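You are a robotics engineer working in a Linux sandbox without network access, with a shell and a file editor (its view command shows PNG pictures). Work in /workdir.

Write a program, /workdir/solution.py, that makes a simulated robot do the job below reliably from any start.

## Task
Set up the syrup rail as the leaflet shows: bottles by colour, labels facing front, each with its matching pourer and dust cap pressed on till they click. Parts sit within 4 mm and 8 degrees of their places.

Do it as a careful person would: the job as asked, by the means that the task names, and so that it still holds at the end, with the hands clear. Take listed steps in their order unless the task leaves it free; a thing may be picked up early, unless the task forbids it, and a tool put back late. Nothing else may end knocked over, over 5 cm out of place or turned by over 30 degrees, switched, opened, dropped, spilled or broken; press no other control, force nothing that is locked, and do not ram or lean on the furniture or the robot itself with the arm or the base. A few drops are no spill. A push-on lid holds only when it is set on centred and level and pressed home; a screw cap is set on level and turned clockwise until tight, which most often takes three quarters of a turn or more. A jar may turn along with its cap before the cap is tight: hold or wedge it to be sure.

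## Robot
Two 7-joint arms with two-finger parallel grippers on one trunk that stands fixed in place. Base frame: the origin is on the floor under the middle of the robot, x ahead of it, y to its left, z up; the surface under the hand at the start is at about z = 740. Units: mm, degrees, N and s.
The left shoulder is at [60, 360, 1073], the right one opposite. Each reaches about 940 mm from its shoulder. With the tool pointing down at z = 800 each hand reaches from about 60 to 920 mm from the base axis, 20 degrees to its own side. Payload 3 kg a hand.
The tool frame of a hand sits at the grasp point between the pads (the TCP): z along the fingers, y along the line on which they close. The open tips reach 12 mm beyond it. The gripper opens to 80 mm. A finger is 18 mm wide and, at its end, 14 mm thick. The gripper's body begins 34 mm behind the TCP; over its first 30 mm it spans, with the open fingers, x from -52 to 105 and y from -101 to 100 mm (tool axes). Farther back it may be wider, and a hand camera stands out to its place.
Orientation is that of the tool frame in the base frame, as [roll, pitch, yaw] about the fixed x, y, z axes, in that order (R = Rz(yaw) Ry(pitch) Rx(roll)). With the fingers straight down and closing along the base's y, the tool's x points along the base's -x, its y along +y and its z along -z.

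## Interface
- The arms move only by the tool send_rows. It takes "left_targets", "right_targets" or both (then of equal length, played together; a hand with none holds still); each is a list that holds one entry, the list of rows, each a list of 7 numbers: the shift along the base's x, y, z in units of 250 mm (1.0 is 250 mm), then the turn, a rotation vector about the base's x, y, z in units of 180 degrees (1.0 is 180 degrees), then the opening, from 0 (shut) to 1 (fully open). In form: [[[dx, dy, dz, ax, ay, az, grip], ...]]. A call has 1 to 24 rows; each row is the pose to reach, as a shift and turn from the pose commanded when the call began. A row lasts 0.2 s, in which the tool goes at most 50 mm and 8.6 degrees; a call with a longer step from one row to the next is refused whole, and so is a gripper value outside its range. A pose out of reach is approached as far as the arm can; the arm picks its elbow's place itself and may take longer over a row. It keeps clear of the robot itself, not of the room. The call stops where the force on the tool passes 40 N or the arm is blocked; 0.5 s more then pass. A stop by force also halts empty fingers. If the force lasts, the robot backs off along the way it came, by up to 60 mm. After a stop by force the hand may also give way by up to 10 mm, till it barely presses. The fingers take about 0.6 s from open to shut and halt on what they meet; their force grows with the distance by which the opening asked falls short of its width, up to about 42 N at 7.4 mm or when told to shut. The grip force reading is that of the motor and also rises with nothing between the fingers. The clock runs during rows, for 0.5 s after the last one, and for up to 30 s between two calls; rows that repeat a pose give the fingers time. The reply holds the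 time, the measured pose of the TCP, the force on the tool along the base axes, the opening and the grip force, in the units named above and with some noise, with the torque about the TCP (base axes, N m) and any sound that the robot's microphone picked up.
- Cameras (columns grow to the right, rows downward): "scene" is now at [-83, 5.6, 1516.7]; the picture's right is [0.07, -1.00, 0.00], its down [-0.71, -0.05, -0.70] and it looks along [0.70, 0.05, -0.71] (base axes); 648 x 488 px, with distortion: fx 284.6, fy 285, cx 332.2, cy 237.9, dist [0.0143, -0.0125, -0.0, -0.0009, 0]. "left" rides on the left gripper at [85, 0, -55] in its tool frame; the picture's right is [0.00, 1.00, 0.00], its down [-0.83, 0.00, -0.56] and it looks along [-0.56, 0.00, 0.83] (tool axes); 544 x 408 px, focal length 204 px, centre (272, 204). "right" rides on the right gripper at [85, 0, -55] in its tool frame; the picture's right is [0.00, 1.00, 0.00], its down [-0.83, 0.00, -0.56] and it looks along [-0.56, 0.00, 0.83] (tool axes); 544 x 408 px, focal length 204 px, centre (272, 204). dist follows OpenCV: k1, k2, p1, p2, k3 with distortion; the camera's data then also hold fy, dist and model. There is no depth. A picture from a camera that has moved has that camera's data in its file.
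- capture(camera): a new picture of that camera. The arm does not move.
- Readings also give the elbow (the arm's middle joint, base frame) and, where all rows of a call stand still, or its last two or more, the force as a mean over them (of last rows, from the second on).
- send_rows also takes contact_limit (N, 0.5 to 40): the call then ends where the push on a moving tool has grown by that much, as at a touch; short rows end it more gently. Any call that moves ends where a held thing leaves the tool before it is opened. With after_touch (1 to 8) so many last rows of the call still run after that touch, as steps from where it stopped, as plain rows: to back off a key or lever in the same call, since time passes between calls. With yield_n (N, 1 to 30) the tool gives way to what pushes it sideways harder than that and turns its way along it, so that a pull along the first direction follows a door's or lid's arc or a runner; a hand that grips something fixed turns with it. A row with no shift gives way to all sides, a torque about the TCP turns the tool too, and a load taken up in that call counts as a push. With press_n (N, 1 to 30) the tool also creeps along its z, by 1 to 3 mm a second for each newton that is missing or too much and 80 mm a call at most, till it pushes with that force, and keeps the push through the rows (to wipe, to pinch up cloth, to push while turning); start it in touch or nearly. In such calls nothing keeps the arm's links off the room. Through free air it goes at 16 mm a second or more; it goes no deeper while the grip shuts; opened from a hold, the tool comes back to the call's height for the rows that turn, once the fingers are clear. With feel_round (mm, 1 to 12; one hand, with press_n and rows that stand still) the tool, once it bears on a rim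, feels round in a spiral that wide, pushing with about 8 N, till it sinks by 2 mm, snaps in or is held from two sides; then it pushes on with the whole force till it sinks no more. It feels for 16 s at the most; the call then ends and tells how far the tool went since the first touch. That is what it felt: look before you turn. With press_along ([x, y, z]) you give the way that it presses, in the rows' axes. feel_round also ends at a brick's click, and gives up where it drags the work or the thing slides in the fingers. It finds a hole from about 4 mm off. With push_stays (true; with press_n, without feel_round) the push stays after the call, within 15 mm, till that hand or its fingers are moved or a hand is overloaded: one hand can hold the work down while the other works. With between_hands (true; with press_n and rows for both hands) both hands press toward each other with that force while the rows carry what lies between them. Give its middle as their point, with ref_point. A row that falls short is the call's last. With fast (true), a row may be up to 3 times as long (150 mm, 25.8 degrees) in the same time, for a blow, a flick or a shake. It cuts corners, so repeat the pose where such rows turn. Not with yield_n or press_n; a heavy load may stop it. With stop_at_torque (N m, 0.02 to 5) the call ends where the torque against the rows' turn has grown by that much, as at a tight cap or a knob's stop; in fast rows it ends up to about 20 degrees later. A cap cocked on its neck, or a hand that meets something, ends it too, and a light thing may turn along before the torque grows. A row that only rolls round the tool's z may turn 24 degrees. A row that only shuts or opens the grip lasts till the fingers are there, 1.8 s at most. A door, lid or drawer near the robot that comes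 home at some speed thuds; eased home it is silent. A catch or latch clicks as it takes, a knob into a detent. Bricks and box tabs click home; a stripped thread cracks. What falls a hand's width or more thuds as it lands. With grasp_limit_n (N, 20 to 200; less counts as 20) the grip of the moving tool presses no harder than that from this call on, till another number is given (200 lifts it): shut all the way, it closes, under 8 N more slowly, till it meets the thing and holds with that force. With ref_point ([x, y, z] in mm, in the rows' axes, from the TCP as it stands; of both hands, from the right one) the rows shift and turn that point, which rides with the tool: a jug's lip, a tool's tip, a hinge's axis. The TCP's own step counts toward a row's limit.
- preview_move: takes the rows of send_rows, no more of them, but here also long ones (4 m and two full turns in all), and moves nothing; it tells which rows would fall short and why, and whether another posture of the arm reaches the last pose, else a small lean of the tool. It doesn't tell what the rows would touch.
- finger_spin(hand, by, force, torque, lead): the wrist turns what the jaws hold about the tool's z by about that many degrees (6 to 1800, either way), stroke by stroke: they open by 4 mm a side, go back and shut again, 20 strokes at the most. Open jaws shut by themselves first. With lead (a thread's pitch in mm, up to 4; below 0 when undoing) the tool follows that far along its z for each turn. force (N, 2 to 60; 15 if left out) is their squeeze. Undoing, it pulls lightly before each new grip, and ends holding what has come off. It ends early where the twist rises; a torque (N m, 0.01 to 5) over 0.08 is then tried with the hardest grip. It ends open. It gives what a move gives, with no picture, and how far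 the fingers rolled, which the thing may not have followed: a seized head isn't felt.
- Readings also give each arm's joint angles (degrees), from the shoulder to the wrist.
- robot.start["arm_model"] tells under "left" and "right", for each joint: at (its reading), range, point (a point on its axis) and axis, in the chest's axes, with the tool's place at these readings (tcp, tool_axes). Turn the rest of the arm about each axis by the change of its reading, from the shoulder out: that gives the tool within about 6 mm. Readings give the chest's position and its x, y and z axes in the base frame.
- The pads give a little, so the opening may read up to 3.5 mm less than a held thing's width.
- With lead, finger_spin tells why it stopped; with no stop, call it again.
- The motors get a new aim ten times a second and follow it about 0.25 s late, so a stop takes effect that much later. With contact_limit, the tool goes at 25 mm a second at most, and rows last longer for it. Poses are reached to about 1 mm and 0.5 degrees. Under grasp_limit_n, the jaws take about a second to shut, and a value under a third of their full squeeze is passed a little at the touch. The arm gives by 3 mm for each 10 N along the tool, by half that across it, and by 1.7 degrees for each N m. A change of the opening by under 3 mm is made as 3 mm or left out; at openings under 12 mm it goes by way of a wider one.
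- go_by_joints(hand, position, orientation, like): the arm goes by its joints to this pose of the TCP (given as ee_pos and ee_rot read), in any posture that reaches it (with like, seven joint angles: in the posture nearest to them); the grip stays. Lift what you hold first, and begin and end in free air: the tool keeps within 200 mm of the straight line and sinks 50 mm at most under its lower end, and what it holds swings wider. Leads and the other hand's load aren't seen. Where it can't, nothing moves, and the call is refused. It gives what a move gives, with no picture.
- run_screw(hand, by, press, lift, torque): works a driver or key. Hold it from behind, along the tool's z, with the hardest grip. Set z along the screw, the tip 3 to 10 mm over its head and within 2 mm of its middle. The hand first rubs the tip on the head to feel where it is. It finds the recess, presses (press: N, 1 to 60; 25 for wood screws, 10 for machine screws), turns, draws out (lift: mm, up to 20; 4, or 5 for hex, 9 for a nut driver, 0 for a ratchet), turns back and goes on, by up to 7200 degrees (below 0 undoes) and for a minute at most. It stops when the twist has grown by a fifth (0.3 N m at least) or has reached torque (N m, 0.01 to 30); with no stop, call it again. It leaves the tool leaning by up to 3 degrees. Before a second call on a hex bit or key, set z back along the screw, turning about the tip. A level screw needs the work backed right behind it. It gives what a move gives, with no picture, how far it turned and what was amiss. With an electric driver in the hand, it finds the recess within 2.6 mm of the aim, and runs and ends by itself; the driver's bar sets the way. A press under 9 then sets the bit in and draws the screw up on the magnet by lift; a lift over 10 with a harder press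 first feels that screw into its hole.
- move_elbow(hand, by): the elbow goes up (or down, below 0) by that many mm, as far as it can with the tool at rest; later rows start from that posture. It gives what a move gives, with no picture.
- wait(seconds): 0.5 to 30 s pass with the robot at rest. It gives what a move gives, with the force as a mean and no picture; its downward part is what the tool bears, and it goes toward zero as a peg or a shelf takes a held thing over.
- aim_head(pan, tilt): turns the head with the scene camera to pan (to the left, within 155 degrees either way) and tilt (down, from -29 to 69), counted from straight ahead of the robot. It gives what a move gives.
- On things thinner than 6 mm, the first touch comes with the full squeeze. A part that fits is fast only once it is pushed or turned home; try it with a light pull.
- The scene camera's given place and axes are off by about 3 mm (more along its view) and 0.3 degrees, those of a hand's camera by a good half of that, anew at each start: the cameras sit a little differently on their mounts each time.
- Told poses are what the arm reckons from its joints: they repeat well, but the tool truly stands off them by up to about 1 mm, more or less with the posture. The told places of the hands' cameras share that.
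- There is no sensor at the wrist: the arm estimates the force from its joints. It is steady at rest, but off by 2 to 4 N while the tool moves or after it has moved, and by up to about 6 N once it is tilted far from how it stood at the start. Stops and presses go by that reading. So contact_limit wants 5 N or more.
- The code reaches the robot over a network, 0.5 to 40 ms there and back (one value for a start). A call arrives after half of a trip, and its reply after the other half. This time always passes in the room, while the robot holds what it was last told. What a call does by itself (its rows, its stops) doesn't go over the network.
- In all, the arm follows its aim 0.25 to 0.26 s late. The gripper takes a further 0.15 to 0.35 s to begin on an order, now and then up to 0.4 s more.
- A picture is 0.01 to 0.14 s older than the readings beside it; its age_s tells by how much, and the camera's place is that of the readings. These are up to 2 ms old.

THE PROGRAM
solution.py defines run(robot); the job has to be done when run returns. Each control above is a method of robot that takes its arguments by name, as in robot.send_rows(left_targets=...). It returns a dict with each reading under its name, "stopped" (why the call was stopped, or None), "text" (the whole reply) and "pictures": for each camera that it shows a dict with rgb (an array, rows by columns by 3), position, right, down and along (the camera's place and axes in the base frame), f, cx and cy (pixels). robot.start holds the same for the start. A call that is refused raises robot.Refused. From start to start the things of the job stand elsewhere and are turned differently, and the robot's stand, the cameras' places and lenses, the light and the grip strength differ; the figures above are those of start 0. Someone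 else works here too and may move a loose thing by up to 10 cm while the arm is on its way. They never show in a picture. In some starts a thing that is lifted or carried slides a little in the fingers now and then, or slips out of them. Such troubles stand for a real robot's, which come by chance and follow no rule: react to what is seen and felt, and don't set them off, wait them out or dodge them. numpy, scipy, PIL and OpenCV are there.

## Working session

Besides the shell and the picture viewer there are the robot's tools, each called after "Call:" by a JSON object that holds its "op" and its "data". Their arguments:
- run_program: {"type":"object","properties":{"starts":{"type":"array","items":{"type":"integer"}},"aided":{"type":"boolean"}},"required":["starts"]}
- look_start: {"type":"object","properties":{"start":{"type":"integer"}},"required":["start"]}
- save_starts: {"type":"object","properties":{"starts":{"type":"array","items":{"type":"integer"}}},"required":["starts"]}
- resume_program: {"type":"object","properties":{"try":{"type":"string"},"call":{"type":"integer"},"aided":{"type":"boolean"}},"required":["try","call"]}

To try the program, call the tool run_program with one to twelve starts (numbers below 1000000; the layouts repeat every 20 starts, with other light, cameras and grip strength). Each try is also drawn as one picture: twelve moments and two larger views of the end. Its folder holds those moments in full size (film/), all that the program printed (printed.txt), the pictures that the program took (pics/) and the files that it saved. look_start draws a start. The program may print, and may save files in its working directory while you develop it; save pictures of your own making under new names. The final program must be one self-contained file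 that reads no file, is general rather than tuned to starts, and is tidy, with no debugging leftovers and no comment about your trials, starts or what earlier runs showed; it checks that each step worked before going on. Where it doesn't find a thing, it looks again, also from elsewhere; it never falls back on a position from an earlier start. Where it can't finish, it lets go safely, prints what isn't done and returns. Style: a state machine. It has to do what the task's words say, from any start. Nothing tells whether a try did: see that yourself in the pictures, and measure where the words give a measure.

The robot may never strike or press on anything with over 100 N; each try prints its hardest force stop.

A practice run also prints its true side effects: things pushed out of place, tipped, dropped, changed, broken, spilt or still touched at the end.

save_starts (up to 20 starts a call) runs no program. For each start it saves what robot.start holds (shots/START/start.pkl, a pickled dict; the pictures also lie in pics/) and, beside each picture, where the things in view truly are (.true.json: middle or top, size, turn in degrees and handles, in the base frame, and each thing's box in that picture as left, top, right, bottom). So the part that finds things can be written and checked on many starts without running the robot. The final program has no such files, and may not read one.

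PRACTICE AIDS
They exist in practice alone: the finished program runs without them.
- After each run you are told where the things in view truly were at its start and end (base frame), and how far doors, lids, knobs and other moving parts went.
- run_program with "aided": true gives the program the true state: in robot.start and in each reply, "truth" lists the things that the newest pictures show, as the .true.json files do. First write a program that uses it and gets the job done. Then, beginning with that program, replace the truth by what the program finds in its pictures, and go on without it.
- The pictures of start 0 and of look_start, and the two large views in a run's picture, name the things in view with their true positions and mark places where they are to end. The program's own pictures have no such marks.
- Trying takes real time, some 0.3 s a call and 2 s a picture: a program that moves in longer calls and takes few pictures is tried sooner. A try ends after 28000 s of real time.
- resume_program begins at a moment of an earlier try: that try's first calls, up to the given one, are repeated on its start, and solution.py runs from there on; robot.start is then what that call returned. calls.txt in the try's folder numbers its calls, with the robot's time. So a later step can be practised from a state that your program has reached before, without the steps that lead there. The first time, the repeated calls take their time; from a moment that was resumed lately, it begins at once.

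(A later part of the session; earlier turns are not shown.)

```bash
cd /workdir; cat src/c_plan.py
```

```text
# --------------------------------------------------------------------------------------
# Planning: where the hand fits, which grasp serves both ends of a transfer, which way to go
# --------------------------------------------------------------------------------------

GRASP_SPINS = np.arange(0.0, 360.0, 15.0)
GRASP_TILTS = np.array([0.0, -15.0, -25.0, -35.0, -45.0, 15.0, 25.0, 35.0])
LIFT = {"bottle": 55.0, "pourer": 45.0, "cap": 45.0}
LEAST_CLEARANCE, TRAVEL_CLEARANCE = 1.5, 22.0
RELAY_COST, SWITCH_COST = 70.0, 8.0
RISES = (30.0, 60.0, 100.0, 140.0, 190.0)
POSE_WEIGHTS, CORNER_COST = np.array([1.0, 1.0, 1.0, 1.5, 2.0]), 40.0
VIEW_TILTS = {-15.0: 14.0, 0.0: 0.0, 15.0: 3.0}  # with their costs: steep views show little of upright faces


class Obstacles:
    """The things on the table as points, to be held against the hand, the arm and the load."""

    def __init__(self, things):
        self.points = np.vstack([thing.skin() for thing in things])
        self.low = np.concatenate([np.full(len(thing.skin()), isinstance(thing, Block)) for thing in things])

    def distances(self, pose, gap, joints, joint_axes):
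        """How far each point is from the hand and the arm, and the hand from the table."""
        axes, boxes = tool_axes(pose[3], pose[4]), gripper_boxes(gap)
        local = (self.points - pose[:3]) @ axes
        local[:, 1] = abs(local[:, 1])
        near = (abs(local[:, 0] - 30) < 125) & (local[:, 1] < 145) & (local[:, 2] < 55)
        outside = np.maximum(boxes[:, 0::2] - local[near, None], local[near, None] - boxes[:, 1::2])
        distance = np.full(len(local), 40.0)
        distance[near] = outside.max(2).min(1)
        elbow, wrist, across = joints[3], joints[5], joint_axes[5] * WRIST_HALF_LENGTH
        forearm_end = wrist + 100.0 * unit(elbow - wrist)
        high = self.points[:, 2] > min(wrist[2], elbow[2]) - 170.0
        links = np.minimum(segment_distance(self.points[high], wrist - across, wrist + across) - WRIST_RADIUS,
                           segment_distance(self.points[high], forearm_end, elbow) - FOREARM_RADIUS)
        distance[high] = np.minimum(distance[high], links)
        lowest = min((box_corners(boxes) @ axes[2]).min() + pose[2], wrist[2] - abs(across[2]) - WRIST_RADIUS)
        return distance, lowest - TABLE_Z

    def load_clearance(self, part):
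        offset = self.points - part.base
        height = offset @ part.axis
        radius = np.linalg.norm(offset - height[:, None] * part.axis, axis=1)
        heights, radii = np.array(part.shape.outline).T
        beyond = np.maximum(heights[0] - height, height - heights[-1])
        ends = part.base[2] + heights[[0, -1]] * part.axis[2] - radii.max() * np.hypot(*part.axis[:2])
        return min(np.maximum(radius - radii.max(), beyond).min(), ends.min() - TABLE_Z)

    def sight_clearance(self, eye, target):
        return segment_distance(self.points[~self.low], eye, target + 25.0 * unit(eye - target)).min()


@dataclass
class Transfer:
    arm: Arm
    pick: np.ndarray   # the tool pose at which the part is grasped
    goal: Part         # the part as it is to be set down
    azimuth: float     # of the tool as it sets the part down
    final: bool        # whether that is its seat, or a stop on the way
    cost: float


class Planner:
    def __init__(self, world, arms):
        self.world, self.arms = world, arms

    def obstacles(self, *but):
        return Obstacles(self.world.things(*but))

    def pose_costs(self, arm, poses, gap, lift, obstacles, target):
        """How awkward each pose is; infinite where the hand can't get there from above."""
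        poses = arm.kinematics.within_twist(poses)
        room, joints, joint_axes = arm.kinematics.solve(np.vstack([poses, raised(poses, lift)]))
        room = room.reshape(2, -1).min(0)
        costs = np.full(len(poses), np.inf)
        for i in np.flatnonzero(room > 0):
            pose = poses[i]
            distance, over_table = obstacles.distances(pose, gap, joints[i], joint_axes[i])
            if min(distance.min(), over_table) < LEAST_CLEARANCE:
                continue
            eye = pose[:3] + tool_axes(pose[3], pose[4]) @ CAMERA_PLACE + UP * lift / 2
            costs[i] = (0.4 * abs(pose[4]) + 0.5 * max(pose[4], 0.0) + 0.6 * max(0.0, 25.0 - room[i])
                        + 2.5 * max(0.0, 14.0 - distance[~obstacles.low].min())
                        + 0.5 * max(0.0, 16.0 - obstacles.sight_clearance(eye, target))
                        + 0.02 * abs(arm.kinematics.twist(pose)))
        return costs, poses

    def standing_grasps(self, arm, part, tilts, obstacles):
        """Costs and poses of the grasps of an upright part, by tilt and by spin from its x."""
        point = part.at(part.shape.grip_height)
        if np.linalg.norm(point - arm.kinematics.shoulder) > 1000.0:
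            return np.full((len(tilts), len(GRASP_SPINS)), np.inf), None
        poses = [(*point, part.facing + turn, tilt) for tilt in tilts for turn in GRASP_SPINS]
        costs, poses = self.pose_costs(arm, poses, part.shape.opening, LIFT[part.kind], obstacles, point)
        return costs.reshape(len(tilts), -1), poses.reshape(len(tilts), -1, 5)

    def stops(self, part):
        """Places where a part can be set down on the way, to be taken anew."""
        world = self.world
        others = [p for p in world.parts.values() if p is not part and p.base is not None]
        if part.kind == "pourer":
            holes = world.tray.points(world.tray_holes)
            return [hole for hole in holes if all(np.linalg.norm(p.base - hole) > 25 for p in others)]
        taken = np.vstack([thing.skin() for thing in world.things(part)])[:, :2]
        spots = np.array(list(itertools.product(range(400, 780, 25), range(-250, 520, 25), [TABLE_Z])))
        free = np.array([np.linalg.norm(taken - spot[:2], axis=1).min() for spot in spots])
        way = segment_distance(spots, part.base, world.seat(part).base + UP)
        reach = np.array([np.linalg.norm(spots[:, :2] - arm.kinematics.shoulder[:2], axis=1) for arm in self.arms])
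        reach = reach.min(0) if part.kind == "bottle" else reach.max(0)
        merit = 3.0 * np.minimum(free, 110.0) - 0.3 * way - abs(reach - 640.0)
        chosen = []
        for i in np.argsort(-merit):
            if free[i] > 60.0 and len(chosen) < 3 and all(np.linalg.norm(spots[i] - c) > 80 for c in chosen):
                chosen.append(spots[i])
        return chosen

    def transfers(self, part):
        """Ways to move a part toward its seat, the best first."""
        obstacles, seat = self.obstacles(part), self.world.seat(part)
        at_seat = self.obstacles(part, *([] if part.kind == "bottle" else [self.world.below(part)]))
        keyed = part.kind == "bottle"
        picks = {arm: self.standing_grasps(arm, part, GRASP_TILTS, obstacles) for arm in self.arms}
        puts = {arm: self.standing_grasps(arm, seat, GRASP_TILTS, at_seat)[0] for arm in self.arms}
        found = []

        def consider(arm, costs, goal, final):
            """costs[tilt, spin at the pick, spin at the put]"""
            for tilt, layer in enumerate(costs):
                for first, second in zip(*np.unravel_index(np.argsort(layer, axis=None)[:3], layer.shape)):
                    if np.isfinite(layer[first, second]):
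                        target = goal(first, second)
                        azimuth = seat.facing + GRASP_SPINS[second] if final else GRASP_SPINS[second]
                        found.append(Transfer(arm, picks[arm][1][tilt, first], target, azimuth, final,
                                              layer[first, second] + (SWITCH_COST if arm.parked else 0.0)))

        same_spin = np.where(np.eye(len(GRASP_SPINS)), 0.0, np.inf if keyed else 0.0)
        for arm in self.arms:
            consider(arm, picks[arm][0][:, :, None] + puts[arm][:, None, :] + same_spin, lambda *_: seat, True)
        if min((transfer.cost for transfer in found), default=np.inf) > RELAY_COST:
            for base in self.stops(part):
                there = {arm: self.standing_grasps(arm, part.moved(base, np.eye(3)), GRASP_TILTS, obstacles)[0]
                         for arm in self.arms}
                # The cost of going on from the stop, for each way that the part may face there.
                onward = np.array([min((np.roll(there[arm], -turn, 1)[:, :, None] + puts[arm][:, None, :]
                                        + same_spin).min() for arm in self.arms) for turn in range(len(GRASP_SPINS))])
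                index = np.arange(len(GRASP_SPINS))
                onward = onward[(index[None, :] - index[:, None]) % len(index)] + RELAY_COST / 2
                for arm in self.arms:
                    consider(arm, picks[arm][0][:, :, None] + there[arm][:, None, :] + onward,
                             lambda first, second: part.moved(base, spin(GRASP_SPINS[second] - GRASP_SPINS[first])),
                             False)
        return sorted(found, key=lambda transfer: transfer.cost)

    def viewpoints(self, target, distances, preference, but=()):
        """Arms and tool poses from which a hand camera looks at a point, the best first.

        preference gives a cost for each azimuth of the camera.
        """
        obstacles, in_the_way = self.obstacles(), self.obstacles(*but)
        choices = np.array(list(itertools.product(np.arange(0.0, 360.0, 15.0), VIEW_TILTS, distances)))
        choices = choices[np.isfinite(preference(choices[:, 0]))]
        azimuth, tilt, distance = choices.T
        axes = tool_axes(azimuth, tilt)
        eyes = target - distance[:, None] * (axes @ CAMERA_ALONG)
        found = []
        for arm in self.arms:
            poses = arm.kinematics.within_twist(np.column_stack([eyes - axes @ CAMERA_PLACE, azimuth, tilt]))
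            room, joints, joint_axes = arm.kinematics.solve(poses)
            for i in np.flatnonzero(room > 3.0):
                if self.clearance(obstacles, poses[i], joints[i], joint_axes[i], FULL_GAP, None) > TRAVEL_CLEARANCE:
                    cost = (preference(azimuth[i]) + VIEW_TILTS[tilt[i]] + 0.1 * distance[i]
                            + 0.6 * max(0.0, 25.0 - room[i]) + 0.03 * abs(poses[i, 3] - arm.pose[3])
                            + 2.0 * max(0.0, 30.0 - in_the_way.sight_clearance(eyes[i], target))
                            + (SWITCH_COST if arm.parked else 0.0))
                    found.append((cost, arm, poses[i]))
        return [(arm, pose) for _, arm, pose in sorted(found, key=lambda entry: entry[0])]

    def routes(self, arm, start, goal, gap, load=None):
        """Ways that are clear and in reach, as lists of corners, the shortest first.

        load is the carried part with its base and frame in the tool's axes.
        """
        kinematics, shoulder = arm.kinematics, arm.kinematics.shoulder[:2]
        goal = kinematics.within_twist(goal)
        obstacles = self.obstacles(*([load[0]] if load else []))

        def passable(poses, upright=False):
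            # Near its ends the way may come as close to things as the ends themselves do.
            from_ends = np.minimum(*(np.linalg.norm((poses - end) * POSE_WEIGHTS, axis=1) for end in (start, goal)))
            needed = np.minimum(TRAVEL_CLEARANCE, 5.0 + 0.4 * from_ends)
            for pose, room, joints, joint_axes, way, need in zip(poses, *kinematics.solve(poses), from_ends, needed):
                yield (room >= 0 or way < 25.0) and (
                    upright or self.clearance(obstacles, pose, joints, joint_axes, gap, load) >= need)

        stops = [raised(end, rise) for end in (start, goal) for rise in RISES]
        for share, radius, height in itertools.product((0.0, 0.5, 1.0), (480.0, 620.0), (1030.0, 1130.0)):
            pose = start + share * (goal - start)
            stops.append(np.array([*(shoulder + radius * unit(pose[:2] - shoulder)), height, *pose[3:]]))
        stops = np.array(stops)
        nodes = np.vstack([start, goal, stops[list(passable(stops))]])
        lengths = np.linalg.norm((nodes[:, None] - nodes) * POSE_WEIGHTS, axis=2) + CORNER_COST
        checked = set()
        while (before := dijkstra(lengths, indices=1, return_predecessors=True)[1])[0] >= 0:
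            path = [0]
            while path[-1] != 1:
                path.append(before[path[-1]])
            legs = list(zip(path, path[1:]))
            for a, b in legs:
                upright = abs(nodes[a] - nodes[b])[[0, 1, 3, 4]].max() < 3.0
                if (a, b) not in checked and not all(passable(line_of_poses(nodes[a], nodes[b], 15.0, 6.0), upright)):
                    break
                checked.add((a, b))
            else:
                yield list(nodes[path[1:]])
                a, b = max(legs, key=lambda leg: lengths[leg])
            lengths[a, b] = lengths[b, a] = np.inf

    @staticmethod
    def clearance(obstacles, pose, joints, joint_axes, gap, load):
        distance, over_table = obstacles.distances(pose, gap, joints, joint_axes)
        least = min(distance.min(), over_table)
        if load:
            part, base, frame = load
            axes = tool_axes(pose[3], pose[4])
            least = min(least, obstacles.load_clearance(part.moved(pose[:3] + axes @ base, axes @ frame)))
        return least
```

```bash
cd /workdir; head -c 29000 src/d_eyes.py
```

```text
# --------------------------------------------------------------------------------------
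# Seeing: things are found by their colour, and measured by laying their edges on a picture
# --------------------------------------------------------------------------------------

# The middle and the reach of each hue, with the table taken for white.
HUES = {"red": (-6, 20), "yellow": (49, 13), "green": (130, 30), "blue": (222, 20), "purple": (270, 24),
        "wood": (26, 12)}
GRID_STEP = 6.0
TABLE_GRID = np.stack(np.meshgrid(np.arange(250.0, 1100.0, GRID_STEP), np.arange(-620.0, 720.0, GRID_STEP),
                                  [TABLE_Z], indexing="ij"), -1)[:, :, 0]
PAD_OUTLINE = np.array([(9, 1, 9.6), (9, 9, 9.6), (9, 9, -4.9), (-9, 9, -4.9), (-9, 1, -4.9)])
# The edges that a part shows. Outlines of its pieces: (height, radius) pairs, shade, pixels between samples.
SILHOUETTES = {
    "bottle": [(((143.7, 13.7), (168, 13.7)), "glass", 1.5), (((4, 25.9), (108, 25.9), (140, 13.5)), "glass", 4)],
    "pourer": [(((0, 14.4), (10.5, 14.3)), "own", 2), (((50.1, 2.5),), "black", 1)],
    "cap": [(((0.3, 7.8), (22, 7.8), (24.2, 6.3), (25.7, 3)), "own", 2)],
}
# Rings on it: height, radius, whether the shade lies above (1) or below (-1), shade, pixels between samples.
RINGS = {
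    "bottle": [(168.1, 13.4, 1, "glass", 1.5), (154.5, 13.8, -1, "own", 1), (143.9, 13.8, 1, "own", 1.5),
               (104, 26.2, 1, "own", 4), (85, 26.2, -1, "own", 4), (65.5, 26.2, 1, "own", 4)],
    "pourer": [(-18.5, 6.4, 1, "black", 2)],
    "cap": [],
}
# Rings (height, radius) that lie inside a part's own colour from wherever it is seen.
PATCHES = {"bottle": ((75, 15), (112, 15), (125, 12), (148, 8)), "pourer": ((5, 10), (9, 10)),
           "cap": ((6, 3), (13, 3), (20, 3))}
LEAST_SUPPORT = {"pads": 0.4, "block": 0.3, "part": 0.19, "held": 0.13}
LEAST_COLOURING = 0.35
SLIDE_PROOF = {"bottle": 1.12, "pourer": 1.35, "cap": 1.5}  # how much better a part must fit to count as slid
TAG_POINTS = np.array(list(itertools.product(np.linspace(-22, 22, 9), [-38.5], (14, 18, 26, 30))))
LABEL_RADIUS, LABEL_REACH = 26.2, 82.5
LABEL_HEIGHTS = np.r_[89.0:101.0:6j, 68.0:82.0:6j, 51.0:62.0:6j]  # on its pale top, coloured band and pale foot


def ramp(value, none, full):
    return np.clip((value - none) / (full - none), 0.0, 1.0)


def blocked(boxes, eye, points):
    """Which of the points lie behind or in one of the boxes, seen from the eye."""
    with np.errstate(divide="ignore", invalid="ignore"):
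        shares = (boxes.reshape(-1, 3, 2) - eye[:, None]) / (points - eye)[..., None, :, None]
    enter, leave = shares.min(-1).max(-1), shares.max(-1).min(-1)
    return ((0 < enter) & (enter < leave) & (enter < 1)).any(-1)


class View:
    """A picture with its camera, and with the gripper that is in the way."""

    def __init__(self, picture, arm, whites):
        self.eye = np.array(picture["position"], float)
        self.axes = np.array([picture["right"], picture["down"], picture["along"]], float)
        self.focal = np.array([picture["f"], picture.get("fy", picture["f"])])
        self.centre = np.array([picture["cx"], picture["cy"]]) - 0.5
        self.distortion = picture.get("dist")
        self.gripper = None
        if arm:
            self.eye = arm.place + arm.axes @ (CAMERA_PLACE + arm.camera_shift)
            self.gripper, self.gap = Thing(arm.place, arm.axes), arm.gap
        self.rgb = cv2.GaussianBlur(np.asarray(picture["rgb"], np.float32), (0, 0), 0.6)
        if arm not in whites:
            table = TABLE_GRID[20:-20:3, 20:-20:3]
            whites[arm] = np.median(self.sample(self.rgb, self.project(table))[self.sees(table)], 0)
        self.rgb /= whites[arm]
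        self.shades = {}

    def project(self, points):
        local = (points - self.eye) @ self.axes.T
        flat = local[..., :2] / np.maximum(local[..., 2:], 1.0)
        if self.distortion is not None:
            k1, k2, p1, p2, k3 = self.distortion
            square = (flat ** 2).sum(-1, keepdims=True)
            flat = (flat * (1 + square * (k1 + square * (k2 + square * k3)) + 2 * flat @ [[p2], [p1]])
                    + square * [p2, p1])
        return (self.centre + self.focal * flat).astype(np.float32)

    @staticmethod
    def sample(image, pixels):
        values = cv2.remap(image, pixels.reshape(-1, pixels.shape[-2], 2), None, cv2.INTER_LINEAR,
                           borderMode=cv2.BORDER_REPLICATE)
        return values.reshape(pixels.shape[:-1] + image.shape[2:])

    def sees(self, points, things=()):
        """Which points are in the picture, and hidden neither by the gripper nor by one of the things."""
        pixels = self.project(points)
        seen = ((pixels > 2) & (pixels < np.array(self.rgb.shape[1::-1]) - 3)).all(-1)
        screens = [thing.screen(self.eye) for thing in things]
        if self.gripper:
            boxes = gripper_boxes(self.gap + 3.0)[:6]
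            screens.append((self.gripper, np.vstack([boxes, boxes * [1, 1, -1, -1, 1, 1]])))
        for thing, boxes in screens:
            seen[seen] = ~blocked(boxes, thing.local(self.eye), thing.local(points[seen]))
        return seen

    def shade(self, name):
        """How well each pixel fits a colour or a material, from 0 to 1."""
        if name not in self.shades:
            hue, saturation, value = cv2.split(cv2.cvtColor(self.rgb, cv2.COLOR_RGB2HSV))
            strength = saturation * value / (value + 0.3)
            if name in HUES:
                middle, reach = HUES[name]
                shade = ramp(abs(wrap(hue - middle)), reach, reach / 2) * ramp(strength, 0.12, 0.26)
            elif name == "black":
                shade = ramp(value, 0.5, 0.3) * ramp(strength, 0.2, 0.12)
            else:
                cool = ramp((self.rgb[..., 2] - self.rgb[..., 0]) / value.clip(0.1), 0.02, 0.08)
                light = ramp(value, 0.9, 1.1)
                shade = cool * ramp(strength, 0.2, 0.14) * (light if name == "paper" else 1 - light)
            self.shades[name] = shade.astype(np.float32)
        return self.shades[name]

    def contrast(self, points, normals, shade):
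        """How much of an edge there is at each point; with a shade, that is to be on its inner side."""
        pixels = self.project(points)
        step = self.sample(self.rgb, pixels - normals) - self.sample(self.rgb, pixels + normals)
        size = np.sqrt(np.einsum("...i,...i", step, step))
        contrast = size / (size + 0.3)
        if shade:
            inner, outer = (self.sample(self.shade(shade), pixels + reach * normals) for reach in (-2.5, 2.5))
            contrast *= inner * (1.0 - 0.7 * outer)
        return contrast

    def edge(self, line, shade, spacing, others):
        """The points of a line that can be seen, with normals that point to its right."""
        lengths = np.linalg.norm(np.diff(self.project(line), axis=0), axis=1).clip(1e-3, 400.0)
        way = np.concatenate([[0.0], np.cumsum(lengths)])
        marks = np.linspace(0.0, way[-1], int(way[-1] / spacing) + 2)
        line = np.column_stack([np.interp(marks, way, column) for column in line.T])
        points, along = (line[1:] + line[:-1]) / 2, np.diff(self.project(line), axis=0) + 1e-6
        seen = self.sees(points, others)
        return points[seen], (unit(along)[seen, ::-1] * [-1, 1]).astype(np.float32), shade


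def silhouette(view, part, outline):
    """The outline of a convex turned body, with the body on its left."""
    points = part.points(np.vstack([ring(height, radius, 48) for height, radius in outline]))
    order = cv2.convexHull(view.project(points), clockwise=True, returnPoints=False)[:, 0]
    return points[np.append(order, order[0])]


def near_arc(view, part, height, radius):
    """The side of a ring that faces the camera; what lies above it is on its left."""
    eye = part.local(view.eye)
    reach = 0.9 * math.degrees(math.acos(min(radius / np.hypot(*eye[:2]), 0.99)))
    return part.points(heading(bearing(eye) + np.linspace(-reach, reach, 25)) * radius + UP * height)


def lines_of(view, thing):
    """The lines that a thing shows: each with the shade on its left, if any, and the pixels between its samples."""
    if isinstance(thing, Leaflet):
        return [(thing.points(thing.face[[0, 1, 2, 3, 0]]), "paper", 4)]
    if isinstance(thing, Block):
        rim = ring(RAIL_SIZE[2], POCKET_RADIUS, 48)[np.arange(49) % 48]
        rims = [rim + [x, 0, 0] for x in POCKETS if thing.size == RAIL_SIZE]
        return [(thing.points(line), None, 3) for line in [thing.face[[0, 1, 2, 3, 0]], *rims]]
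    if not isinstance(thing, Part):
        return [(thing.points((PAD_OUTLINE + [0, view.gap / 2, 0]) * [1, side, 1])[::-side], "black", 2)
                for side in (1, -1)]
    shades = {"own": thing.colour, "black": "black", "glass": None}
    return ([(silhouette(view, thing, outline), shades[shade], spacing)
             for outline, shade, spacing in SILHOUETTES[thing.kind]]
            + [(near_arc(view, thing, height, radius)[::side], shades[shade], spacing)
               for height, radius, side, shade, spacing in RINGS[thing.kind]])


def edges_of(view, thing, others):
    if type(thing) is Thing:
        view = copy.copy(view)
        view.gripper = None
    edges = [view.edge(*line, others) for line in lines_of(view, thing)]
    return [edge for edge in edges if len(edge[0])]


def fit(views, thing, moves, others=(), pivot=None):
    """Lays a thing's edges on the pictures. Returns it so moved, and the mean contrast under its edges.

    Each move is a shift and a turn about the pivot, as far as the thing may be off either way.
    """
    moves, support = np.array(moves, float), 0.0
    for scope in (1.0, 0.0):
        edges = [(view, *edge) for view in views for edge in edges_of(view, thing, others)]
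        count = sum(len(points) for _, points, _, _ in edges)
        if count < 12:
            return thing, 0.0
        centre = thing.base if pivot is None else pivot

        def motions(amounts):
            twists = np.atleast_2d(amounts) @ moves
            turns = Rotation.from_rotvec(twists[:, 3:], degrees=True).as_matrix()
            return turns, centre + twists[:, :3] - turns @ centre

        def carried(points, amounts):
            turns, shifts = motions(amounts)
            return points @ turns.transpose(0, 2, 1) + shifts[:, None]

        def merit(amounts):
            return sum(view.contrast(carried(points, amounts), normals, shade).sum(1)
                       for view, points, normals, shade in edges) / count * (1 - 0.01 * (amounts ** 2).sum(-1))

        pixels = np.hstack([view.project(carried(points, np.eye(len(moves)) / 10)) - view.project(points)
                            for view, points, _, _ in edges])
        span = 10 * np.sqrt((pixels ** 2).sum(2).mean(1)).clip(0.1)
        grid = np.array(list(itertools.product(*(np.arange(-n, n + 1) / max(n, 1)
                                                 for n in np.ceil(scope * span / 1.6)))))
        best = grid[np.argmax(np.concatenate([merit(batch) for batch in np.array_split(grid, len(grid) // 500 + 1)]))]
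        simplex = best + np.vstack([np.zeros(len(moves)), np.diag(0.8 / span)])
        result = minimize(lambda amounts: -merit(amounts)[0], best, method="Nelder-Mead",
                          options={"initial_simplex": simplex, "xatol": 0.03 / span.max(), "fatol": 1.0})
        (turn,), (shift,) = motions(result.x)
        thing, support = thing.moved(turn @ thing.base + shift, turn @ thing.frame), -result.fun
    return thing, support


def shifts(*vectors):
    return [(*vector, 0, 0, 0) for vector in vectors]


def level_moves(shift, turn=0.0):
    return shifts((shift, 0, 0), (0, shift, 0)) + [(0, 0, 0, 0, 0, turn)] * (turn > 0)


def evidence(views, shade, points, others=()):
    """How well each point fits a shade, as a mean over the views that show it."""
    seen = np.array([view.sees(points, others) for view in views])
    values = np.array([view.sample(view.shade(shade), view.project(points)) for view in views])
    return (values * seen).sum(0) / seen.sum(0).clip(1)


def scan(views, shade, inside, outside, turns):
    """The place on the table and the frame at which a pattern of points fits a shade best."""
    points = np.vstack([inside, outside])
    weights = np.concatenate([np.full(len(inside), 1 / len(inside)), np.full(len(outside), -0.7 / len(outside))])
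    layers = {z: evidence(views, shade, TABLE_GRID + z * UP) for z in np.unique(points[:, 2])}
    found = []
    for turn in turns:
        steps = np.rint(points @ spin(turn).T / GRID_STEP).astype(int)
        score = sum(weight * np.roll(layers[z], -step[:2], (0, 1))
                    for weight, step, z in zip(weights, steps, points[:, 2]))
        found.append((score.max(), TABLE_GRID.reshape(-1, 3)[score.argmax()], spin(turn)))
    return max(found, key=lambda entry: entry[0])[1:]


def face_pattern(corners):
    """Points just inside and just outside a rectangle."""
    sides = corners[[1, 3]] - corners[0]
    halves = np.linalg.norm(sides, axis=1) / 2
    inside, outside = (np.array(list(itertools.product(*(np.linspace(-1, 1, 7)[:, None] * (halves + margin)).T)))
                       for margin in (-8.0, 14.0))
    outside = outside[(abs(outside) > halves).any(1)]
    return [(corners.mean(0) + points @ unit(sides)).round() for points in (inside, outside)]


def label_of(views, bottle, others):
    """The way that a bottle's label faces, and whether one of its ends was seen squarely enough to be sure."""
    angles = np.arange(0.0, 360.0, 0.5)
    points = bottle.points(heading(angles) * LABEL_RADIUS + LABEL_HEIGHTS[:, None, None] * UP)
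    cover, slope, ends = np.zeros((3, len(angles)))
    for view in views:
        squarely = (unit(bottle.local(view.eye) * [1, 1, 0] - heading(angles) * LABEL_RADIUS) * heading(angles)).sum(1)
        seen = view.sees(points, others).all(0) & (squarely > 0.4)
        above, band, below = view.sample(view.rgb.min(2), view.project(points)).reshape(3, -1, len(angles)).mean(1)
        stripe = (above + below) / 2 - band
        strength = (np.minimum(above, below) - band) / (above + 0.05)
        cover += (2.0 * ramp(strength, 0.0, 0.3) - 1.0) * squarely * seen
        clear = np.roll(seen, 16) & np.roll(seen, -16) & (squarely > 0.65)
        slope += gaussian_filter1d(stripe, 6.0, order=1, mode="wrap") * clear
        ends += (np.roll(strength, -16) - np.roll(strength, 16)) * clear
    reach = round(2 * LABEL_REACH)
    match = (abs(wrap(angles - angles[:, None])) < LABEL_REACH) @ cover
    rough = angles[np.argmax(gaussian_filter1d(match, 6.0, mode="wrap"))]
    best = np.argmax((np.roll(slope, reach) - np.roll(slope, -reach)) * (abs(wrap(angles - rough)) < 12.0))
    step = (np.roll(ends, reach) - np.roll(ends, -reach))[best]
    return bottle.facing + (angles[best] if step > 0.15 else rough), step > 0.35


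def patch_of(part):
    return np.vstack([ring(height, radius, 6) for height, radius in PATCHES[part.kind]])


def colouring(views, part, others, least_seen=0.3):
    """The share of a part's coloured patch that has its colour; NaN if too little is in view to tell."""
    points = part.points(patch_of(part))
    seen = np.any([view.sees(points, others) for view in views], 0)
    return evidence(views, part.colour, points, others)[seen].mean() if seen.mean() > least_seen else math.nan


def tags_of(views, rail, others):
    """The place of each colour's tag on the rail's -y side, and how distinct the faintest one is."""
    points = rail.points(TAG_POINTS + np.outer(POCKETS, [1, 0, 0])[:, None])
    sums = sum((view.sample(view.rgb, view.project(points)) * view.sees(points, [rail, *others])[..., None]).sum(1)
               for view in views)
    tints = unit(sums + 1.0) @ heading(np.array([0.0, 120.0, 240.0]))
    matches = heading(np.array([HUES[colour][0] for colour in COLOURS], float)) @ (tints - tints.mean(0)).T
    _, order = linear_sum_assignment(matches, maximize=True)
    return {colour: POCKETS[i] for colour, i in zip(COLOURS, order)}, matches[range(len(order)), order].min()


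class Eyes:
    """Takes the pictures and keeps the world up to date with them."""

    def __init__(self, robot, world):
        self.robot, self.world = robot, world
        self.whites = {}

    def look(self, arm=None):
        """A view from a hand's camera, or from the head's. The pads show how a hand's camera sits on its mount."""
        camera = arm.side if arm else "scene"
        picture = self.robot.capture(camera=camera)["pictures"][camera]
        view = View(picture, arm, self.whites)
        if arm and not arm.camera_shift.any():
            pads, support = fit([view], view.gripper, shifts(*6.0 * np.eye(3)))
            if support > LEAST_SUPPORT["pads"]:
                arm.camera_shift = -view.gripper.local(pads.base)
                view = View(picture, arm, self.whites)
        return view

    def locate(self, views, thing, reach, guesses=None):
        """Measures where a thing is, within reach of its known place or of a guess. Returns whether it is there."""
        others, is_part = self.world.things(thing), isinstance(thing, Part)
        moves = level_moves(reach, 0.0 if is_part else reach / 4)
        fits = [fit(views, guess, moves, others) for guess in ([thing] if guesses is None else guesses)]
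        if is_part:
            fits = [(found, support) for found, support in fits
                    if colouring(views, found, others) > LEAST_COLOURING and not found.overlaps(others)]
        found, support = max(fits, key=lambda entry: entry[1], default=(None, 0.0))
        if support < LEAST_SUPPORT["part" if is_part else "block"]:
            return False
        thing.base, thing.frame = found.base, found.frame
        return True

    def find_block(self, views, block, shade):
        """Looks all over the table for the rail, the tray or the leaflet. Returns whether it was found."""
        known = block.base is not None
        turns = block.facing + np.arange(-88.0, 90.0, 4.0) if known else np.arange(0.0, 360.0, 4.0)
        guess = block.moved(*scan(views, shade, *face_pattern(block.face), turns))
        return self.locate(views, block, 14.0, [guess] + [block] * known)

    def find_part(self, views, part):
        """Looks all over the table for a part. Returns whether it was found."""
        others, patch = self.world.things(part), patch_of(part)
        reach = part.radius + 6.0
        bases = self.world.settled(part, TABLE_GRID)
        bases = bases[evidence(views, part.colour, bases + patch.mean(0)) > 0.2]
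        scores = evidence(views, part.colour, bases[:, None] + patch, others).mean(1) if len(bases) else np.zeros(1)
        guesses = []
        while len(guesses) < 4 and scores.max() > LEAST_COLOURING:
            guesses.append(part.moved(bases[scores.argmax()], np.eye(3)))
            scores[np.linalg.norm(bases - guesses[-1].base, axis=1) < reach] = 0.0
        return self.locate(views, part, reach, guesses)

    def absent(self, views, parts):
        """Those of the parts whose colour the views show not to be at their places."""
        return [part for part in parts if part.base is not None
                and colouring(views, part, self.world.things(part), least_seen=0.8) < LEAST_COLOURING / 2]

    def read_tags(self, views):
        """Finds the rail's front, and which pocket takes which colour. Returns whether the tags were legible."""
        rail = self.world.rail
        for frame in (rail.frame, rail.frame @ spin(180.0)):
            pockets, faintest = tags_of(views, rail.moved(rail.base, frame), self.world.things(rail))
            if faintest > 0.03:
                rail.frame, self.world.pockets = frame, pockets
                return True
        return False

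    def read_label(self, views, bottle):
        """Turns a bottle's frame to its label. It is known once a sure reading bears out the one before."""
        facing, sure = label_of(views, bottle, self.world.things(bottle))
        bottle.label_known = sure and abs(wrap(facing - bottle.facing)) < 25.0
        bottle.frame = spin(facing)

    def locate_in_hand(self, view, arm):
        """Measures how far the held part has slid in the fingers. Returns whether it is there."""
        part, across = arm.held, arm.axes[:, 1]
        others, ahead = self.world.things(part), np.cross(across, UP)
        kept, kept_support = fit([view], part, shifts(1.5 * ahead, across), others)
        slid, slid_support = max((fit([view], part.moved(kept.base - drop * UP, part.frame),
                                      shifts(11.0 * ahead, 2.5 * UP), others) for drop in range(-5, 26, 5)),
                                 key=lambda entry: entry[1])
        if slid_support > SLIDE_PROOF[part.kind] * kept_support and np.linalg.norm(slid.base - part.base) > 2.5:
            part.base = slid.base
            arm.hold(part)
        return max(kept_support, slid_support) > LEAST_SUPPORT["held"]
```

```bash
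cd /workdir; tail -c +29001 src/d_eyes.py; echo ------------; cat dev/hooks.py
```

```text
------------

# ---------------- development hooks (not part of the final program) ----------------
import pickle, time, traceback, builtins
np.set_printoptions(precision=1, suppress=True, linewidth=200)
DBG=[]
def dbg(*a): DBG.append(' '.join(map(str,a)))
NP=[0]; NPRINT=4
def print(*a):
    dbg('!!',*a); NP[0]+=1; t=' '.join(map(str,a))
    if NP[0]<=NPRINT or t.startswith(('Not done','The syrup','cpu')): builtins.print(t[:140])
NAMES={'red':'grenadine','green':'mint','yellow':'banana','blue':'curacao','purple':'violet'}
def tname(p): return {'bottle':f'small {NAMES[p.colour]} bottle','pourer':f'{p.colour} pourer','cap':f'{p.colour} dust cap'}[p.kind]
MID={'bottle':84,'pourer':15.75,'cap':13}
FITS=[]; _fit=fit
def fit(*a,**k):
    r=_fit(*a,**k); FITS.append(r[1]); return r
DROP={'bottle':0,'pourer':0,'cap':0}; SEED=0; DROP_ROWS=8
class Spy:
    def __init__(s,robot):
        s._r=robot; s.start=robot.start; s.Refused=robot.Refused; s.log=[]; s.job=None; s.state=''; s.n=0; s.t=0
    def __getattr__(s,name):
        f=getattr(s._r,name)
        def g(**kw):
            s.n+=1
            r=f(**kw); s.t=r.get('time_s',s.t)
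            if name=='capture':
                j=s.job; arm={a.side:a for a in j.arms}.get(kw['camera'])
                s.log.append(dict(n=s.n,cam=kw['camera'],state=s.state,part=str(j.part),truth=r.get('truth'),
                    arm=arm and dict(place=arm.place,axes=arm.axes,gap=arm.gap,shift=arm.camera_shift,held=arm.held and (str(arm.held),arm.held_base,arm.held_frame)),
                    parts={str(p):(p.base,p.frame,p.done) for p in j.world.parts.values()},
                    blocks={k:(None if b.base is None else np.array([*b.base[:2],b.facing])) for k in ('rail','tray','leaflet') for b in [getattr(j.world,k)]},pockets=dict(j.world.pockets)))
                dbg('    #%d picture'%s.n,kw['camera'])
            elif name=='preview_move':
                if 'short' in r['text']: dbg('    #%d'%s.n,r['text'])
            else:
                extra=[('touch' if 'as much as was asked' in l else l[:200]) for l in r['text'].split('\n') if l and not any(l.startswith(k) for k in ('left_','right_','chest','head','time_s','left joints','right joints','stops so far','truth'))]
                side=kw.get('hand') or ('left' if 'left_targets' in kw else 'right')
                dbg('    #%d'%s.n,name[:4],side[0],np.array(r[side+'_ee_pos']),'q',np.round(r[side+'_joint angles']).astype(int),'F',np.array(r[side+'_ft_force']),'gap',r[side+'_finger_gap'],*extra)
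            return r
        return g
def run(robot):
    spy=Spy(robot); job=Job(spy); spy.job=job
    for st in State:
        n=st.name.lower()
        if hasattr(job,n):
            def mk(f,n):
                def g():
                    spy.state=n
                    if n=='approach':
                        t=job.transfer; dbg('#%d t=%.0f'%(spy.n,spy.t),job.part,t.arm.side,'pick',t.pick,'az %.0f'%wrap(t.azimuth),'cost %.0f'%t.cost,'' if t.final else 'RELAY %s'%t.goal.base)
                    else: dbg('  [%s]'%n)
                    return f()
                return g
            setattr(job,n,mk(getattr(job,n),n))
    def wrap_eyes(n):
        f=getattr(job.eyes,n)
        def g(views,*a):
            th=a[0] if a else None
            if n=='locate_in_hand': th=th.held
            old=None if not isinstance(th,Thing) or th.base is None else th.base.copy(); del FITS[:]
            r=f(views,*a); msg=''
            if isinstance(th,Thing) and th.base is not None:
                msg='%s %s %.1f d %s'%(th if isinstance(th,Part) else type(th).__name__,th.base,th.facing,None if old is None else th.base-old)
                t=isinstance(th,Part) and {x['name']:x for x in spy.log[-1]['truth'] or []}.get(tname(th))
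                if t:
                    msg+=' ERR %s'%(th.at(MID[th.kind])-t['centre'])+(' yaw %.1f'%wrap(th.facing+90-t['yaw']) if th.kind=='bottle' else '')+(' tilt %d'%t['tilt'] if t['tilt'] else '')
            dbg('      %s'%n,[str(p) for p in r] if n=='absent' else r,msg,'s',' '.join('%.2f'%s for s in FITS))
            return r
        setattr(job.eyes,n,g)
    for n in('locate','absent','read_tags','read_label','locate_in_hand'): wrap_eyes(n)
    rng=np.random.default_rng(int(abs(robot.start['left_ee_pos'][0])*10+abs(robot.start['right_ee_pos'][1])*1000)+SEED)
    drops={p for p in job.world.parts.values() if rng.random()<DROP[p.kind]}
    carry0=job.carry
    def carry():
        arm,p=job.arm,job.part
        if p in drops:
            drops.discard(p); load=(p,arm.held_base,arm.held_frame)
            route=job.way(arm,arm.pose,raised(job.put_pose(),LIFT[p.kind]),arm.gap,load)
            poses=path_of_poses([arm.pose,*route],35.,7.)[:20]; k=rng.integers(0,max(1,min(len(poses)-2,DROP_ROWS)))
            rows=arm.rows(poses[:k+3])
            for r in rows[k:]: r[6]=(p.shape.width+12)/80
            arm.send(rows); arm.aim_place,arm.aim_axes=arm.place,arm.axes; arm.set_gap(0.)
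            raise Hitch('INJECTED drop at row %d'%k)
        return carry0()
    job.carry=carry
    t0=time.process_time()
    try: job.run()
    finally:
        pickle.dump(spy.log,open('log.pkl','wb')); print('cpu %.0f s, %d pictures'%(time.process_time()-t0,len(spy.log)))
        open('debug.txt','w').write('\n'.join(DBG)+'\n')
```

```bash
cd /workdir; cat src/e_job.py
```

```text
# --------------------------------------------------------------------------------------
# The job
# --------------------------------------------------------------------------------------

State = enum.Enum("State", "START SURVEY READ_TAGS SEARCH CHOOSE READ_LABEL PLAN APPROACH GRASP CARRY INSERT PRESS "
                           "RELEASE VERIFY RECOVER LET_GO INSPECT FINISH DONE")

MOST_TRIES, MOST_HITCHES = 7, 40
OVERVIEWS = ((480.0, 230.0), (560.0, 130.0), (420.0, 330.0), (600.0, 300.0))  # for the left hand; the right mirrors it
OVERVIEW_HEIGHT = 1130.0
PRESS_FORCES = (20.0, 26.0, 30.0)
SEAT_TOLERANCE, LABEL_TOLERANCE = 4.5, 4.0
HOPS = [(0.0, 0.0)] + [tuple(radius * heading(angle)[:2]) for radius, count in ((2.5, 6), (5.0, 10))
                       for angle in np.arange(count) * 360.0 / count]


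class Job:
    def __init__(self, robot):
        self.robot = robot
        self.world = World()
        self.arms = [Arm(robot, side) for side in ("left", "right")]
        self.planner = Planner(self.world, self.arms)
        self.eyes = Eyes(robot, self.world)
        self.arm = self.part = self.transfer = self.way_back = None
        self.overview, self.surveyed, self.lost_at = [], False, None
        self.put_off = set()
        self.surveys = self.hitches = 0

    def run(self):
        state = State.START
        while state is not State.DONE:
            try:
                state = getattr(self, state.name.lower())()
            except (Hitch, self.robot.Refused) as hitch:
                print(f"{state.name.lower()}, {self.part or 'table'}: {hitch}")
                self.hitches += 1
                state = State.RECOVER if self.hitches < MOST_HITCHES else State.FINISH

    # Getting somewhere, and looking.

    def way(self, arm, start, goal, gap, load, before=(), after=()):
        """A route that both the planner and the robot's own preview accept, or None."""
        for route in itertools.islice(self.planner.routes(arm, start, goal, gap, load), 3):
            for other in self.arms:
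                if other is not arm and arm is self.arm:
                    self.park(other)
            if arm.can_follow([*before, *route, *after]):
                return route
        return None

    def go(self, arm, goal):
        load = arm.held and (arm.held, arm.held_base, arm.held_frame)
        route = self.way(arm, arm.pose, goal, arm.gap, load)
        if route:
            arm.move(*route)
            arm.raise_elbow()
        return route is not None

    def park(self, arm):
        if not arm.parked and not self.go(arm, arm.park_pose):
            raise Hitch(f"no way for the {arm.side} arm to its rest")

    def travel(self, arm, goal):
        """Brings an arm to a pose, with the other one out of the way. Returns whether there was a way."""
        self.arm = arm
        return self.go(arm, goal)

    def look_at(self, target, distances, preference, but=()):
        for arm, pose in self.planner.viewpoints(target, distances, preference, but)[:12]:
            if self.travel(arm, pose):
                if arm.gap < FULL_GAP - 5.0:
                    arm.set_gap(FULL_GAP)
                return self.eyes.look(arm)
        raise Hitch("no place to look from")

    def lose(self, thing, why):
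        """Gives up trusting what is known of the table."""
        self.surveyed, self.lost_at = False, thing.base
        if isinstance(thing, Part):
            thing.base, thing.done, thing.label_known = None, False, False
        raise Hitch(why)

    def check_neighbours(self, view):
        near = [part for part in self.world.parts.values() if part.base is not None and not part.done
                and part is not self.part and np.linalg.norm(part.base - view.gripper.base) < 300.0]
        for part in self.eyes.absent([view], near):
            self.lose(part, f"the {part} is not where it was")

    def check_hand(self):
        view = self.eyes.look(self.arm)
        if not (self.arm.grips(self.part) and self.eyes.locate_in_hand(view, self.arm)):
            raise Hitch("not seen in the hand")
        return view

    def look_at_label(self, part):
        """Reads which way a bottle faces from one end of its label."""
        for sides in ((65.0, -65.0), (65.0, -65.0), (50.0,), (-50.0,)):
            view = self.look_at(part.at(75.0), (250.0, 300.0), but=[part], preference=lambda azimuth: 0.5 * np.min(
                [abs(wrap(azimuth + 180.0 - part.facing - side)) for side in sides], 0))
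            if not self.eyes.locate([view], part, 20.0):
                self.lose(part, "not where it was")
            self.eyes.read_label([view], part)
            if part.label_known:
                return
        part.tries += 1
        raise Hitch("its label can't be made out")

    def put_pose(self):
        arm, goal = self.arm, self.transfer.goal
        azimuth = self.transfer.azimuth
        if self.part.kind == "bottle" and self.transfer.final:
            azimuth = arm.pose[3] + wrap(goal.facing - self.part.facing)
        return arm.kinematics.within_twist(arm.pose_to_bring(goal.base, azimuth))

    # The states. Each returns the next one.

    def start(self):
        for arm in self.arms:
            arm.move(np.array([*arm.place[:2], OVERVIEW_HEIGHT, 0.0, 0.0]), arm.park_pose)
        return State.SURVEY

    def survey(self):
        """Looks over the whole table with all three cameras, each time from other places."""
        world, (x, y) = self.world, OVERVIEWS[self.surveys % len(OVERVIEWS)]
        self.arm, self.part, self.overview = None, None, []
        self.surveys += 1
        for arm in self.arms:
            self.park(arm)
        for arm in self.arms:
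            arm.set_gap(FULL_GAP)
            arm.move(np.array([x, arm.kinematics.sense * y, OVERVIEW_HEIGHT, 0.0, 0.0]))
            self.overview.append(self.eyes.look(arm))
            arm.move(arm.park_pose)
        self.overview.append(self.eyes.look())
        rail = copy.copy(world.rail)
        for name, shade in (("rail", "steel"), ("tray", "wood"), ("leaflet", "paper")):
            if not self.eyes.find_block(self.overview, getattr(world, name), shade):
                raise Hitch(f"the {name} is not to be seen")
        for part in world.parts.values():
            if part.done and np.linalg.norm(world.rail.base - rail.base) > 6.0:
                part.base, part.frame = world.rail.points(rail.local(part.base)), world.seat(part).frame
        for part in self.eyes.absent(self.overview, [part for part in world.parts.values() if not part.done]):
            part.base, part.label_known = None, False
        self.find_missing(self.overview, ["bottle"])
        return State.SEARCH if world.pockets else State.READ_TAGS

    def read_tags(self):
        """Looks closely at the rail, from one side and the other, until its tags are legible."""
        rail, views = self.world.rail, []
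        facing = rail.facing
        for turn in (125.0, -55.0, 55.0, -125.0):
            views.append(self.look_at(rail.points((0, 0, 30)), (300.0, 380.0),
                                      lambda azimuth: abs(wrap(azimuth - facing - turn))))
            if self.eyes.locate(views, rail, 10.0) and self.eyes.read_tags(views):
                return State.SEARCH
        raise Hitch("the rail's tags can't be made out")

    def find_missing(self, views, kinds):
        for part in self.world.parts.values():
            if part.kind in kinds and part.base is None and self.eyes.find_part(views, part) and part.kind == "bottle":
                self.eyes.read_label(views, part)

    def search(self):
        """Looks closely where something was lost, or else at the tray, for the parts whose places aren't known."""
        world = self.world
        target = world.tray.base if self.lost_at is None else self.lost_at
        view = self.look_at(np.array([*target[:2], TABLE_Z + 40.0]), (300.0, 360.0),
                            lambda azimuth: 0.2 * abs(wrap(azimuth - 70.0 * (self.surveys - 1))))
        self.find_missing([*self.overview, view], KINDS)
        pourers = [part.base for part in world.parts.values() if part.kind == "pourer" and part.base is not None]
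        if self.surveys == 1:
            world.tray_holes = [world.tray.local(base) for base in pourers if world.tray.covers(base)]
        missing = [part for part in world.parts.values() if part.base is None and part.tries < MOST_TRIES]
        for part in missing:
            part.tries += 2
        self.surveyed = not missing
        if self.surveyed or self.surveys % 2:
            self.lost_at = None
        return State.CHOOSE

    def choose(self):
        """Takes the leaflet's steps in order, and within a step the farthest seat first."""
        world = self.world
        if not self.surveyed:
            return State.SURVEY
        for kind in KINDS:
            waiting = [part for part in world.parts.values() if part.kind == kind and not part.done
                       and part.tries < MOST_TRIES and (kind == "bottle" or world.below(part).done)]
            if waiting:
                if self.put_off.issuperset(waiting):
                    self.put_off.clear()
                    for part in waiting:
                        part.tries += 1
                shoulders = np.array([arm.kinematics.shoulder for arm in self.arms])
                self.part = max(waiting, key=lambda part: (
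                    part not in self.put_off, np.linalg.norm(world.seat(part).base - shoulders, axis=1).min()))
                return State.READ_LABEL if kind == "bottle" and not self.part.label_known else State.PLAN
        return State.INSPECT

    def read_label(self):
        part, seat = self.part, self.world.seat(self.part)
        self.look_at_label(part)
        part.done = (np.linalg.norm(part.base - seat.base) < SEAT_TOLERANCE
                     and abs(wrap(part.facing - seat.facing)) < LABEL_TOLERANCE)
        return State.CHOOSE if part.done else State.PLAN

    def plan(self):
        """Picks a grasp that serves both ends of the way, and brings the hand above it."""
        part = self.part
        for transfer in self.planner.transfers(part)[:16]:
            arm, lift = transfer.arm, LIFT[part.kind]
            axes = tool_axes(*transfer.pick[3:])
            load = part, axes.T @ (part.base - transfer.pick[:3]), axes.T @ part.frame
            turn = transfer.azimuth, transfer.pick[4]
            put = np.array([*(transfer.goal.base - tool_axes(*turn) @ load[1]), *turn])
            put = arm.kinematics.within_twist(put)
            ends = raised(transfer.pick, lift), raised(put, lift)
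            if (next(self.planner.routes(arm, *ends, part.shape.width, load), None) and self.travel(arm, ends[0])
                    and self.way(arm, *ends, part.shape.width, load, [transfer.pick, ends[0]], [put])):
                self.transfer = transfer
                return State.APPROACH
        self.put_off.add(part)
        return State.CHOOSE

    def approach(self):
        """Makes sure, from just above, that the part and its neighbours are still where they were."""
        arm, part, expected = self.arm, self.part, self.part.base
        arm.set_gap(part.shape.opening)
        view = self.eyes.look(arm)
        if not self.eyes.locate([view], part, 20.0):
            part.tries += 1
            self.lose(part, "not where it was")
        self.check_neighbours(view)
        if np.linalg.norm(part.base - expected) > 6.0:
            part.label_known = False
            part.tries += 1
            return State.CHOOSE
        self.transfer.pick[:3] = part.at(part.shape.grip_height)
        return State.GRASP

    def grasp(self):
        arm, part, pick = self.arm, self.part, self.transfer.pick
        part.tries += 1
        arm.move(raised(pick, LIFT[part.kind]))
        if arm.lower(pick, step=5.0, limit=7.0):
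            raise Hitch("touched something on the way down")
        arm.set_gap(0.0)
        if not arm.grips(part):
            raise Hitch(f"the fingers closed to {arm.gap:.1f} mm")
        part.base = part.base - arm.axes[:, 1] * ((part.at(part.shape.grip_height) - arm.place) @ arm.axes[:, 1])
        self.way_back = replace(self.transfer, goal=copy.copy(part), azimuth=pick[3], final=False)
        arm.hold(part)
        arm.clicked = False
        if part.kind != "bottle" and np.linalg.norm(part.base - self.world.seat(part).base) < SEAT_TOLERANCE:
            return State.PRESS
        arm.move(raised(pick, LIFT[part.kind]), step=12.0)
        self.check_hand()
        return State.CARRY

    def carry(self):
        """Brings the part above its goal, and measures both there."""
        arm, part = self.arm, self.part
        for _ in range(4):
            above = raised(self.put_pose(), LIFT[part.kind])
            if not self.travel(arm, above):
                raise Hitch("no way to its place")
            view = self.check_hand()
            if self.transfer.final:
                self.check_neighbours(view)
                if not self.eyes.locate([view], self.world.below(part), 8.0):
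                    self.lose(self.world.below(part), "its place is not where it was")
                self.transfer.goal = self.world.seat(part)
            if abs(raised(self.put_pose(), LIFT[part.kind]) - above).max() < 4.0:
                return State.INSERT
        raise Hitch("it does not keep still in the hand")

    def insert(self):
        """Lowers the part till it touches. If it stands on a rim, tries again a little aside."""
        arm, part, goal = self.arm, self.part, self.transfer.goal
        for hop in HOPS:
            pose = self.put_pose() + [*hop, 0, 0, 0]
            arm.move(raised(pose, part.shape.entry + 6.0), step=12.0)
            arm.clicked = False
            arm.lower(raised(pose, -4.0))
            if part.base[2] - goal.base[2] < part.shape.entry / 3:
                return State.PRESS if self.transfer.final and part.kind != "bottle" else State.RELEASE
            arm.move(raised(arm.pose, 6.0))
            self.check_hand()
        raise Hitch("it does not go in")

    def press(self):
        for force in PRESS_FORCES:
            self.arm.press(force)
            if self.arm.clicked:
                break
        return State.RELEASE

    def release(self):
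        arm, part = self.arm, self.part
        arm.held = None
        part.base, part.frame = np.array([*part.base[:2], self.transfer.goal.base[2]]), spin(part.facing)
        arm.set_gap(part.shape.opening)
        arm.back_off(LIFT[part.kind])
        return State.VERIFY

    def verify(self):
        """A pourer or cap is done if it clicked and is seen on its seat. For a bottle the label decides."""
        part = self.part
        self.put_off.clear()
        if not self.eyes.locate([self.eyes.look(self.arm)], part, 8.0):
            self.lose(part, "not where it was set down")
        if part.kind == "bottle":
            return State.READ_LABEL
        part.done = self.arm.clicked and np.linalg.norm(part.base - self.world.seat(part).base) < SEAT_TOLERANCE
        return State.CHOOSE

    def recover(self):
        """Puts back what is still held; else draws the hand clear and looks for what it lost."""
        arm, part = self.arm, self.part
        if arm and arm.held and arm.grips(part):
            if self.transfer is self.way_back:
                return State.LET_GO
            self.transfer = self.way_back
            arm.back_off(45.0)
            return State.CARRY
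        if arm and part and part.base is not None:
            arm.held, part.label_known = None, False
            part.base, part.frame = self.world.settled(part, part.base), spin(part.facing)
            arm.set_gap(part.shape.opening)
            arm.back_off(45.0)
            if not self.eyes.locate([self.eyes.look(arm)], part, 20.0):
                self.lose(part, "not where it was")
        return State.CHOOSE

    def let_go(self):
        """Sets down what the hand holds right where it is."""
        arm, part = self.arm, self.part
        arm.held = None
        arm.lower(raised(arm.pose, TABLE_Z - part.base[2] - 4.0), step=5.0)
        arm.set_gap(part.shape.opening)
        arm.back_off(LIFT[part.kind])
        self.lose(part, "set down on the way")

    def inspect(self):
        """Looks at the finished rail from the front. What is amiss from two sides is done again."""
        world, self.part = self.world, None
        doubted = [part for part in world.parts.values() if part.done]
        for turn in (30.0, -30.0):
            if doubted:
                view = self.look_at(world.rail.points((0, 0, 150)), (330.0, 400.0),
                                    lambda azimuth: abs(wrap(azimuth + 180.0 - world.front - turn)))
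                doubted = self.eyes.absent([view], doubted)
        for part in doubted:
            self.lose(part, f"the {part} is no longer on its seat")
        return State.FINISH

    def finish(self):
        for step in [self.let_go] * bool(self.arm and self.arm.held) + [partial(self.park, arm) for arm in self.arms]:
            try:
                step()
            except (Hitch, self.robot.Refused) as hitch:
                print(f"finish: {hitch}")
            self.arm = None
        missing = [str(part) for part in self.world.parts.values() if not part.done]
        print("Not done: " + ", ".join(missing) if missing else "The syrup rail is set up.")
        return State.DONE


def run(robot):
    Job(robot).run()
```

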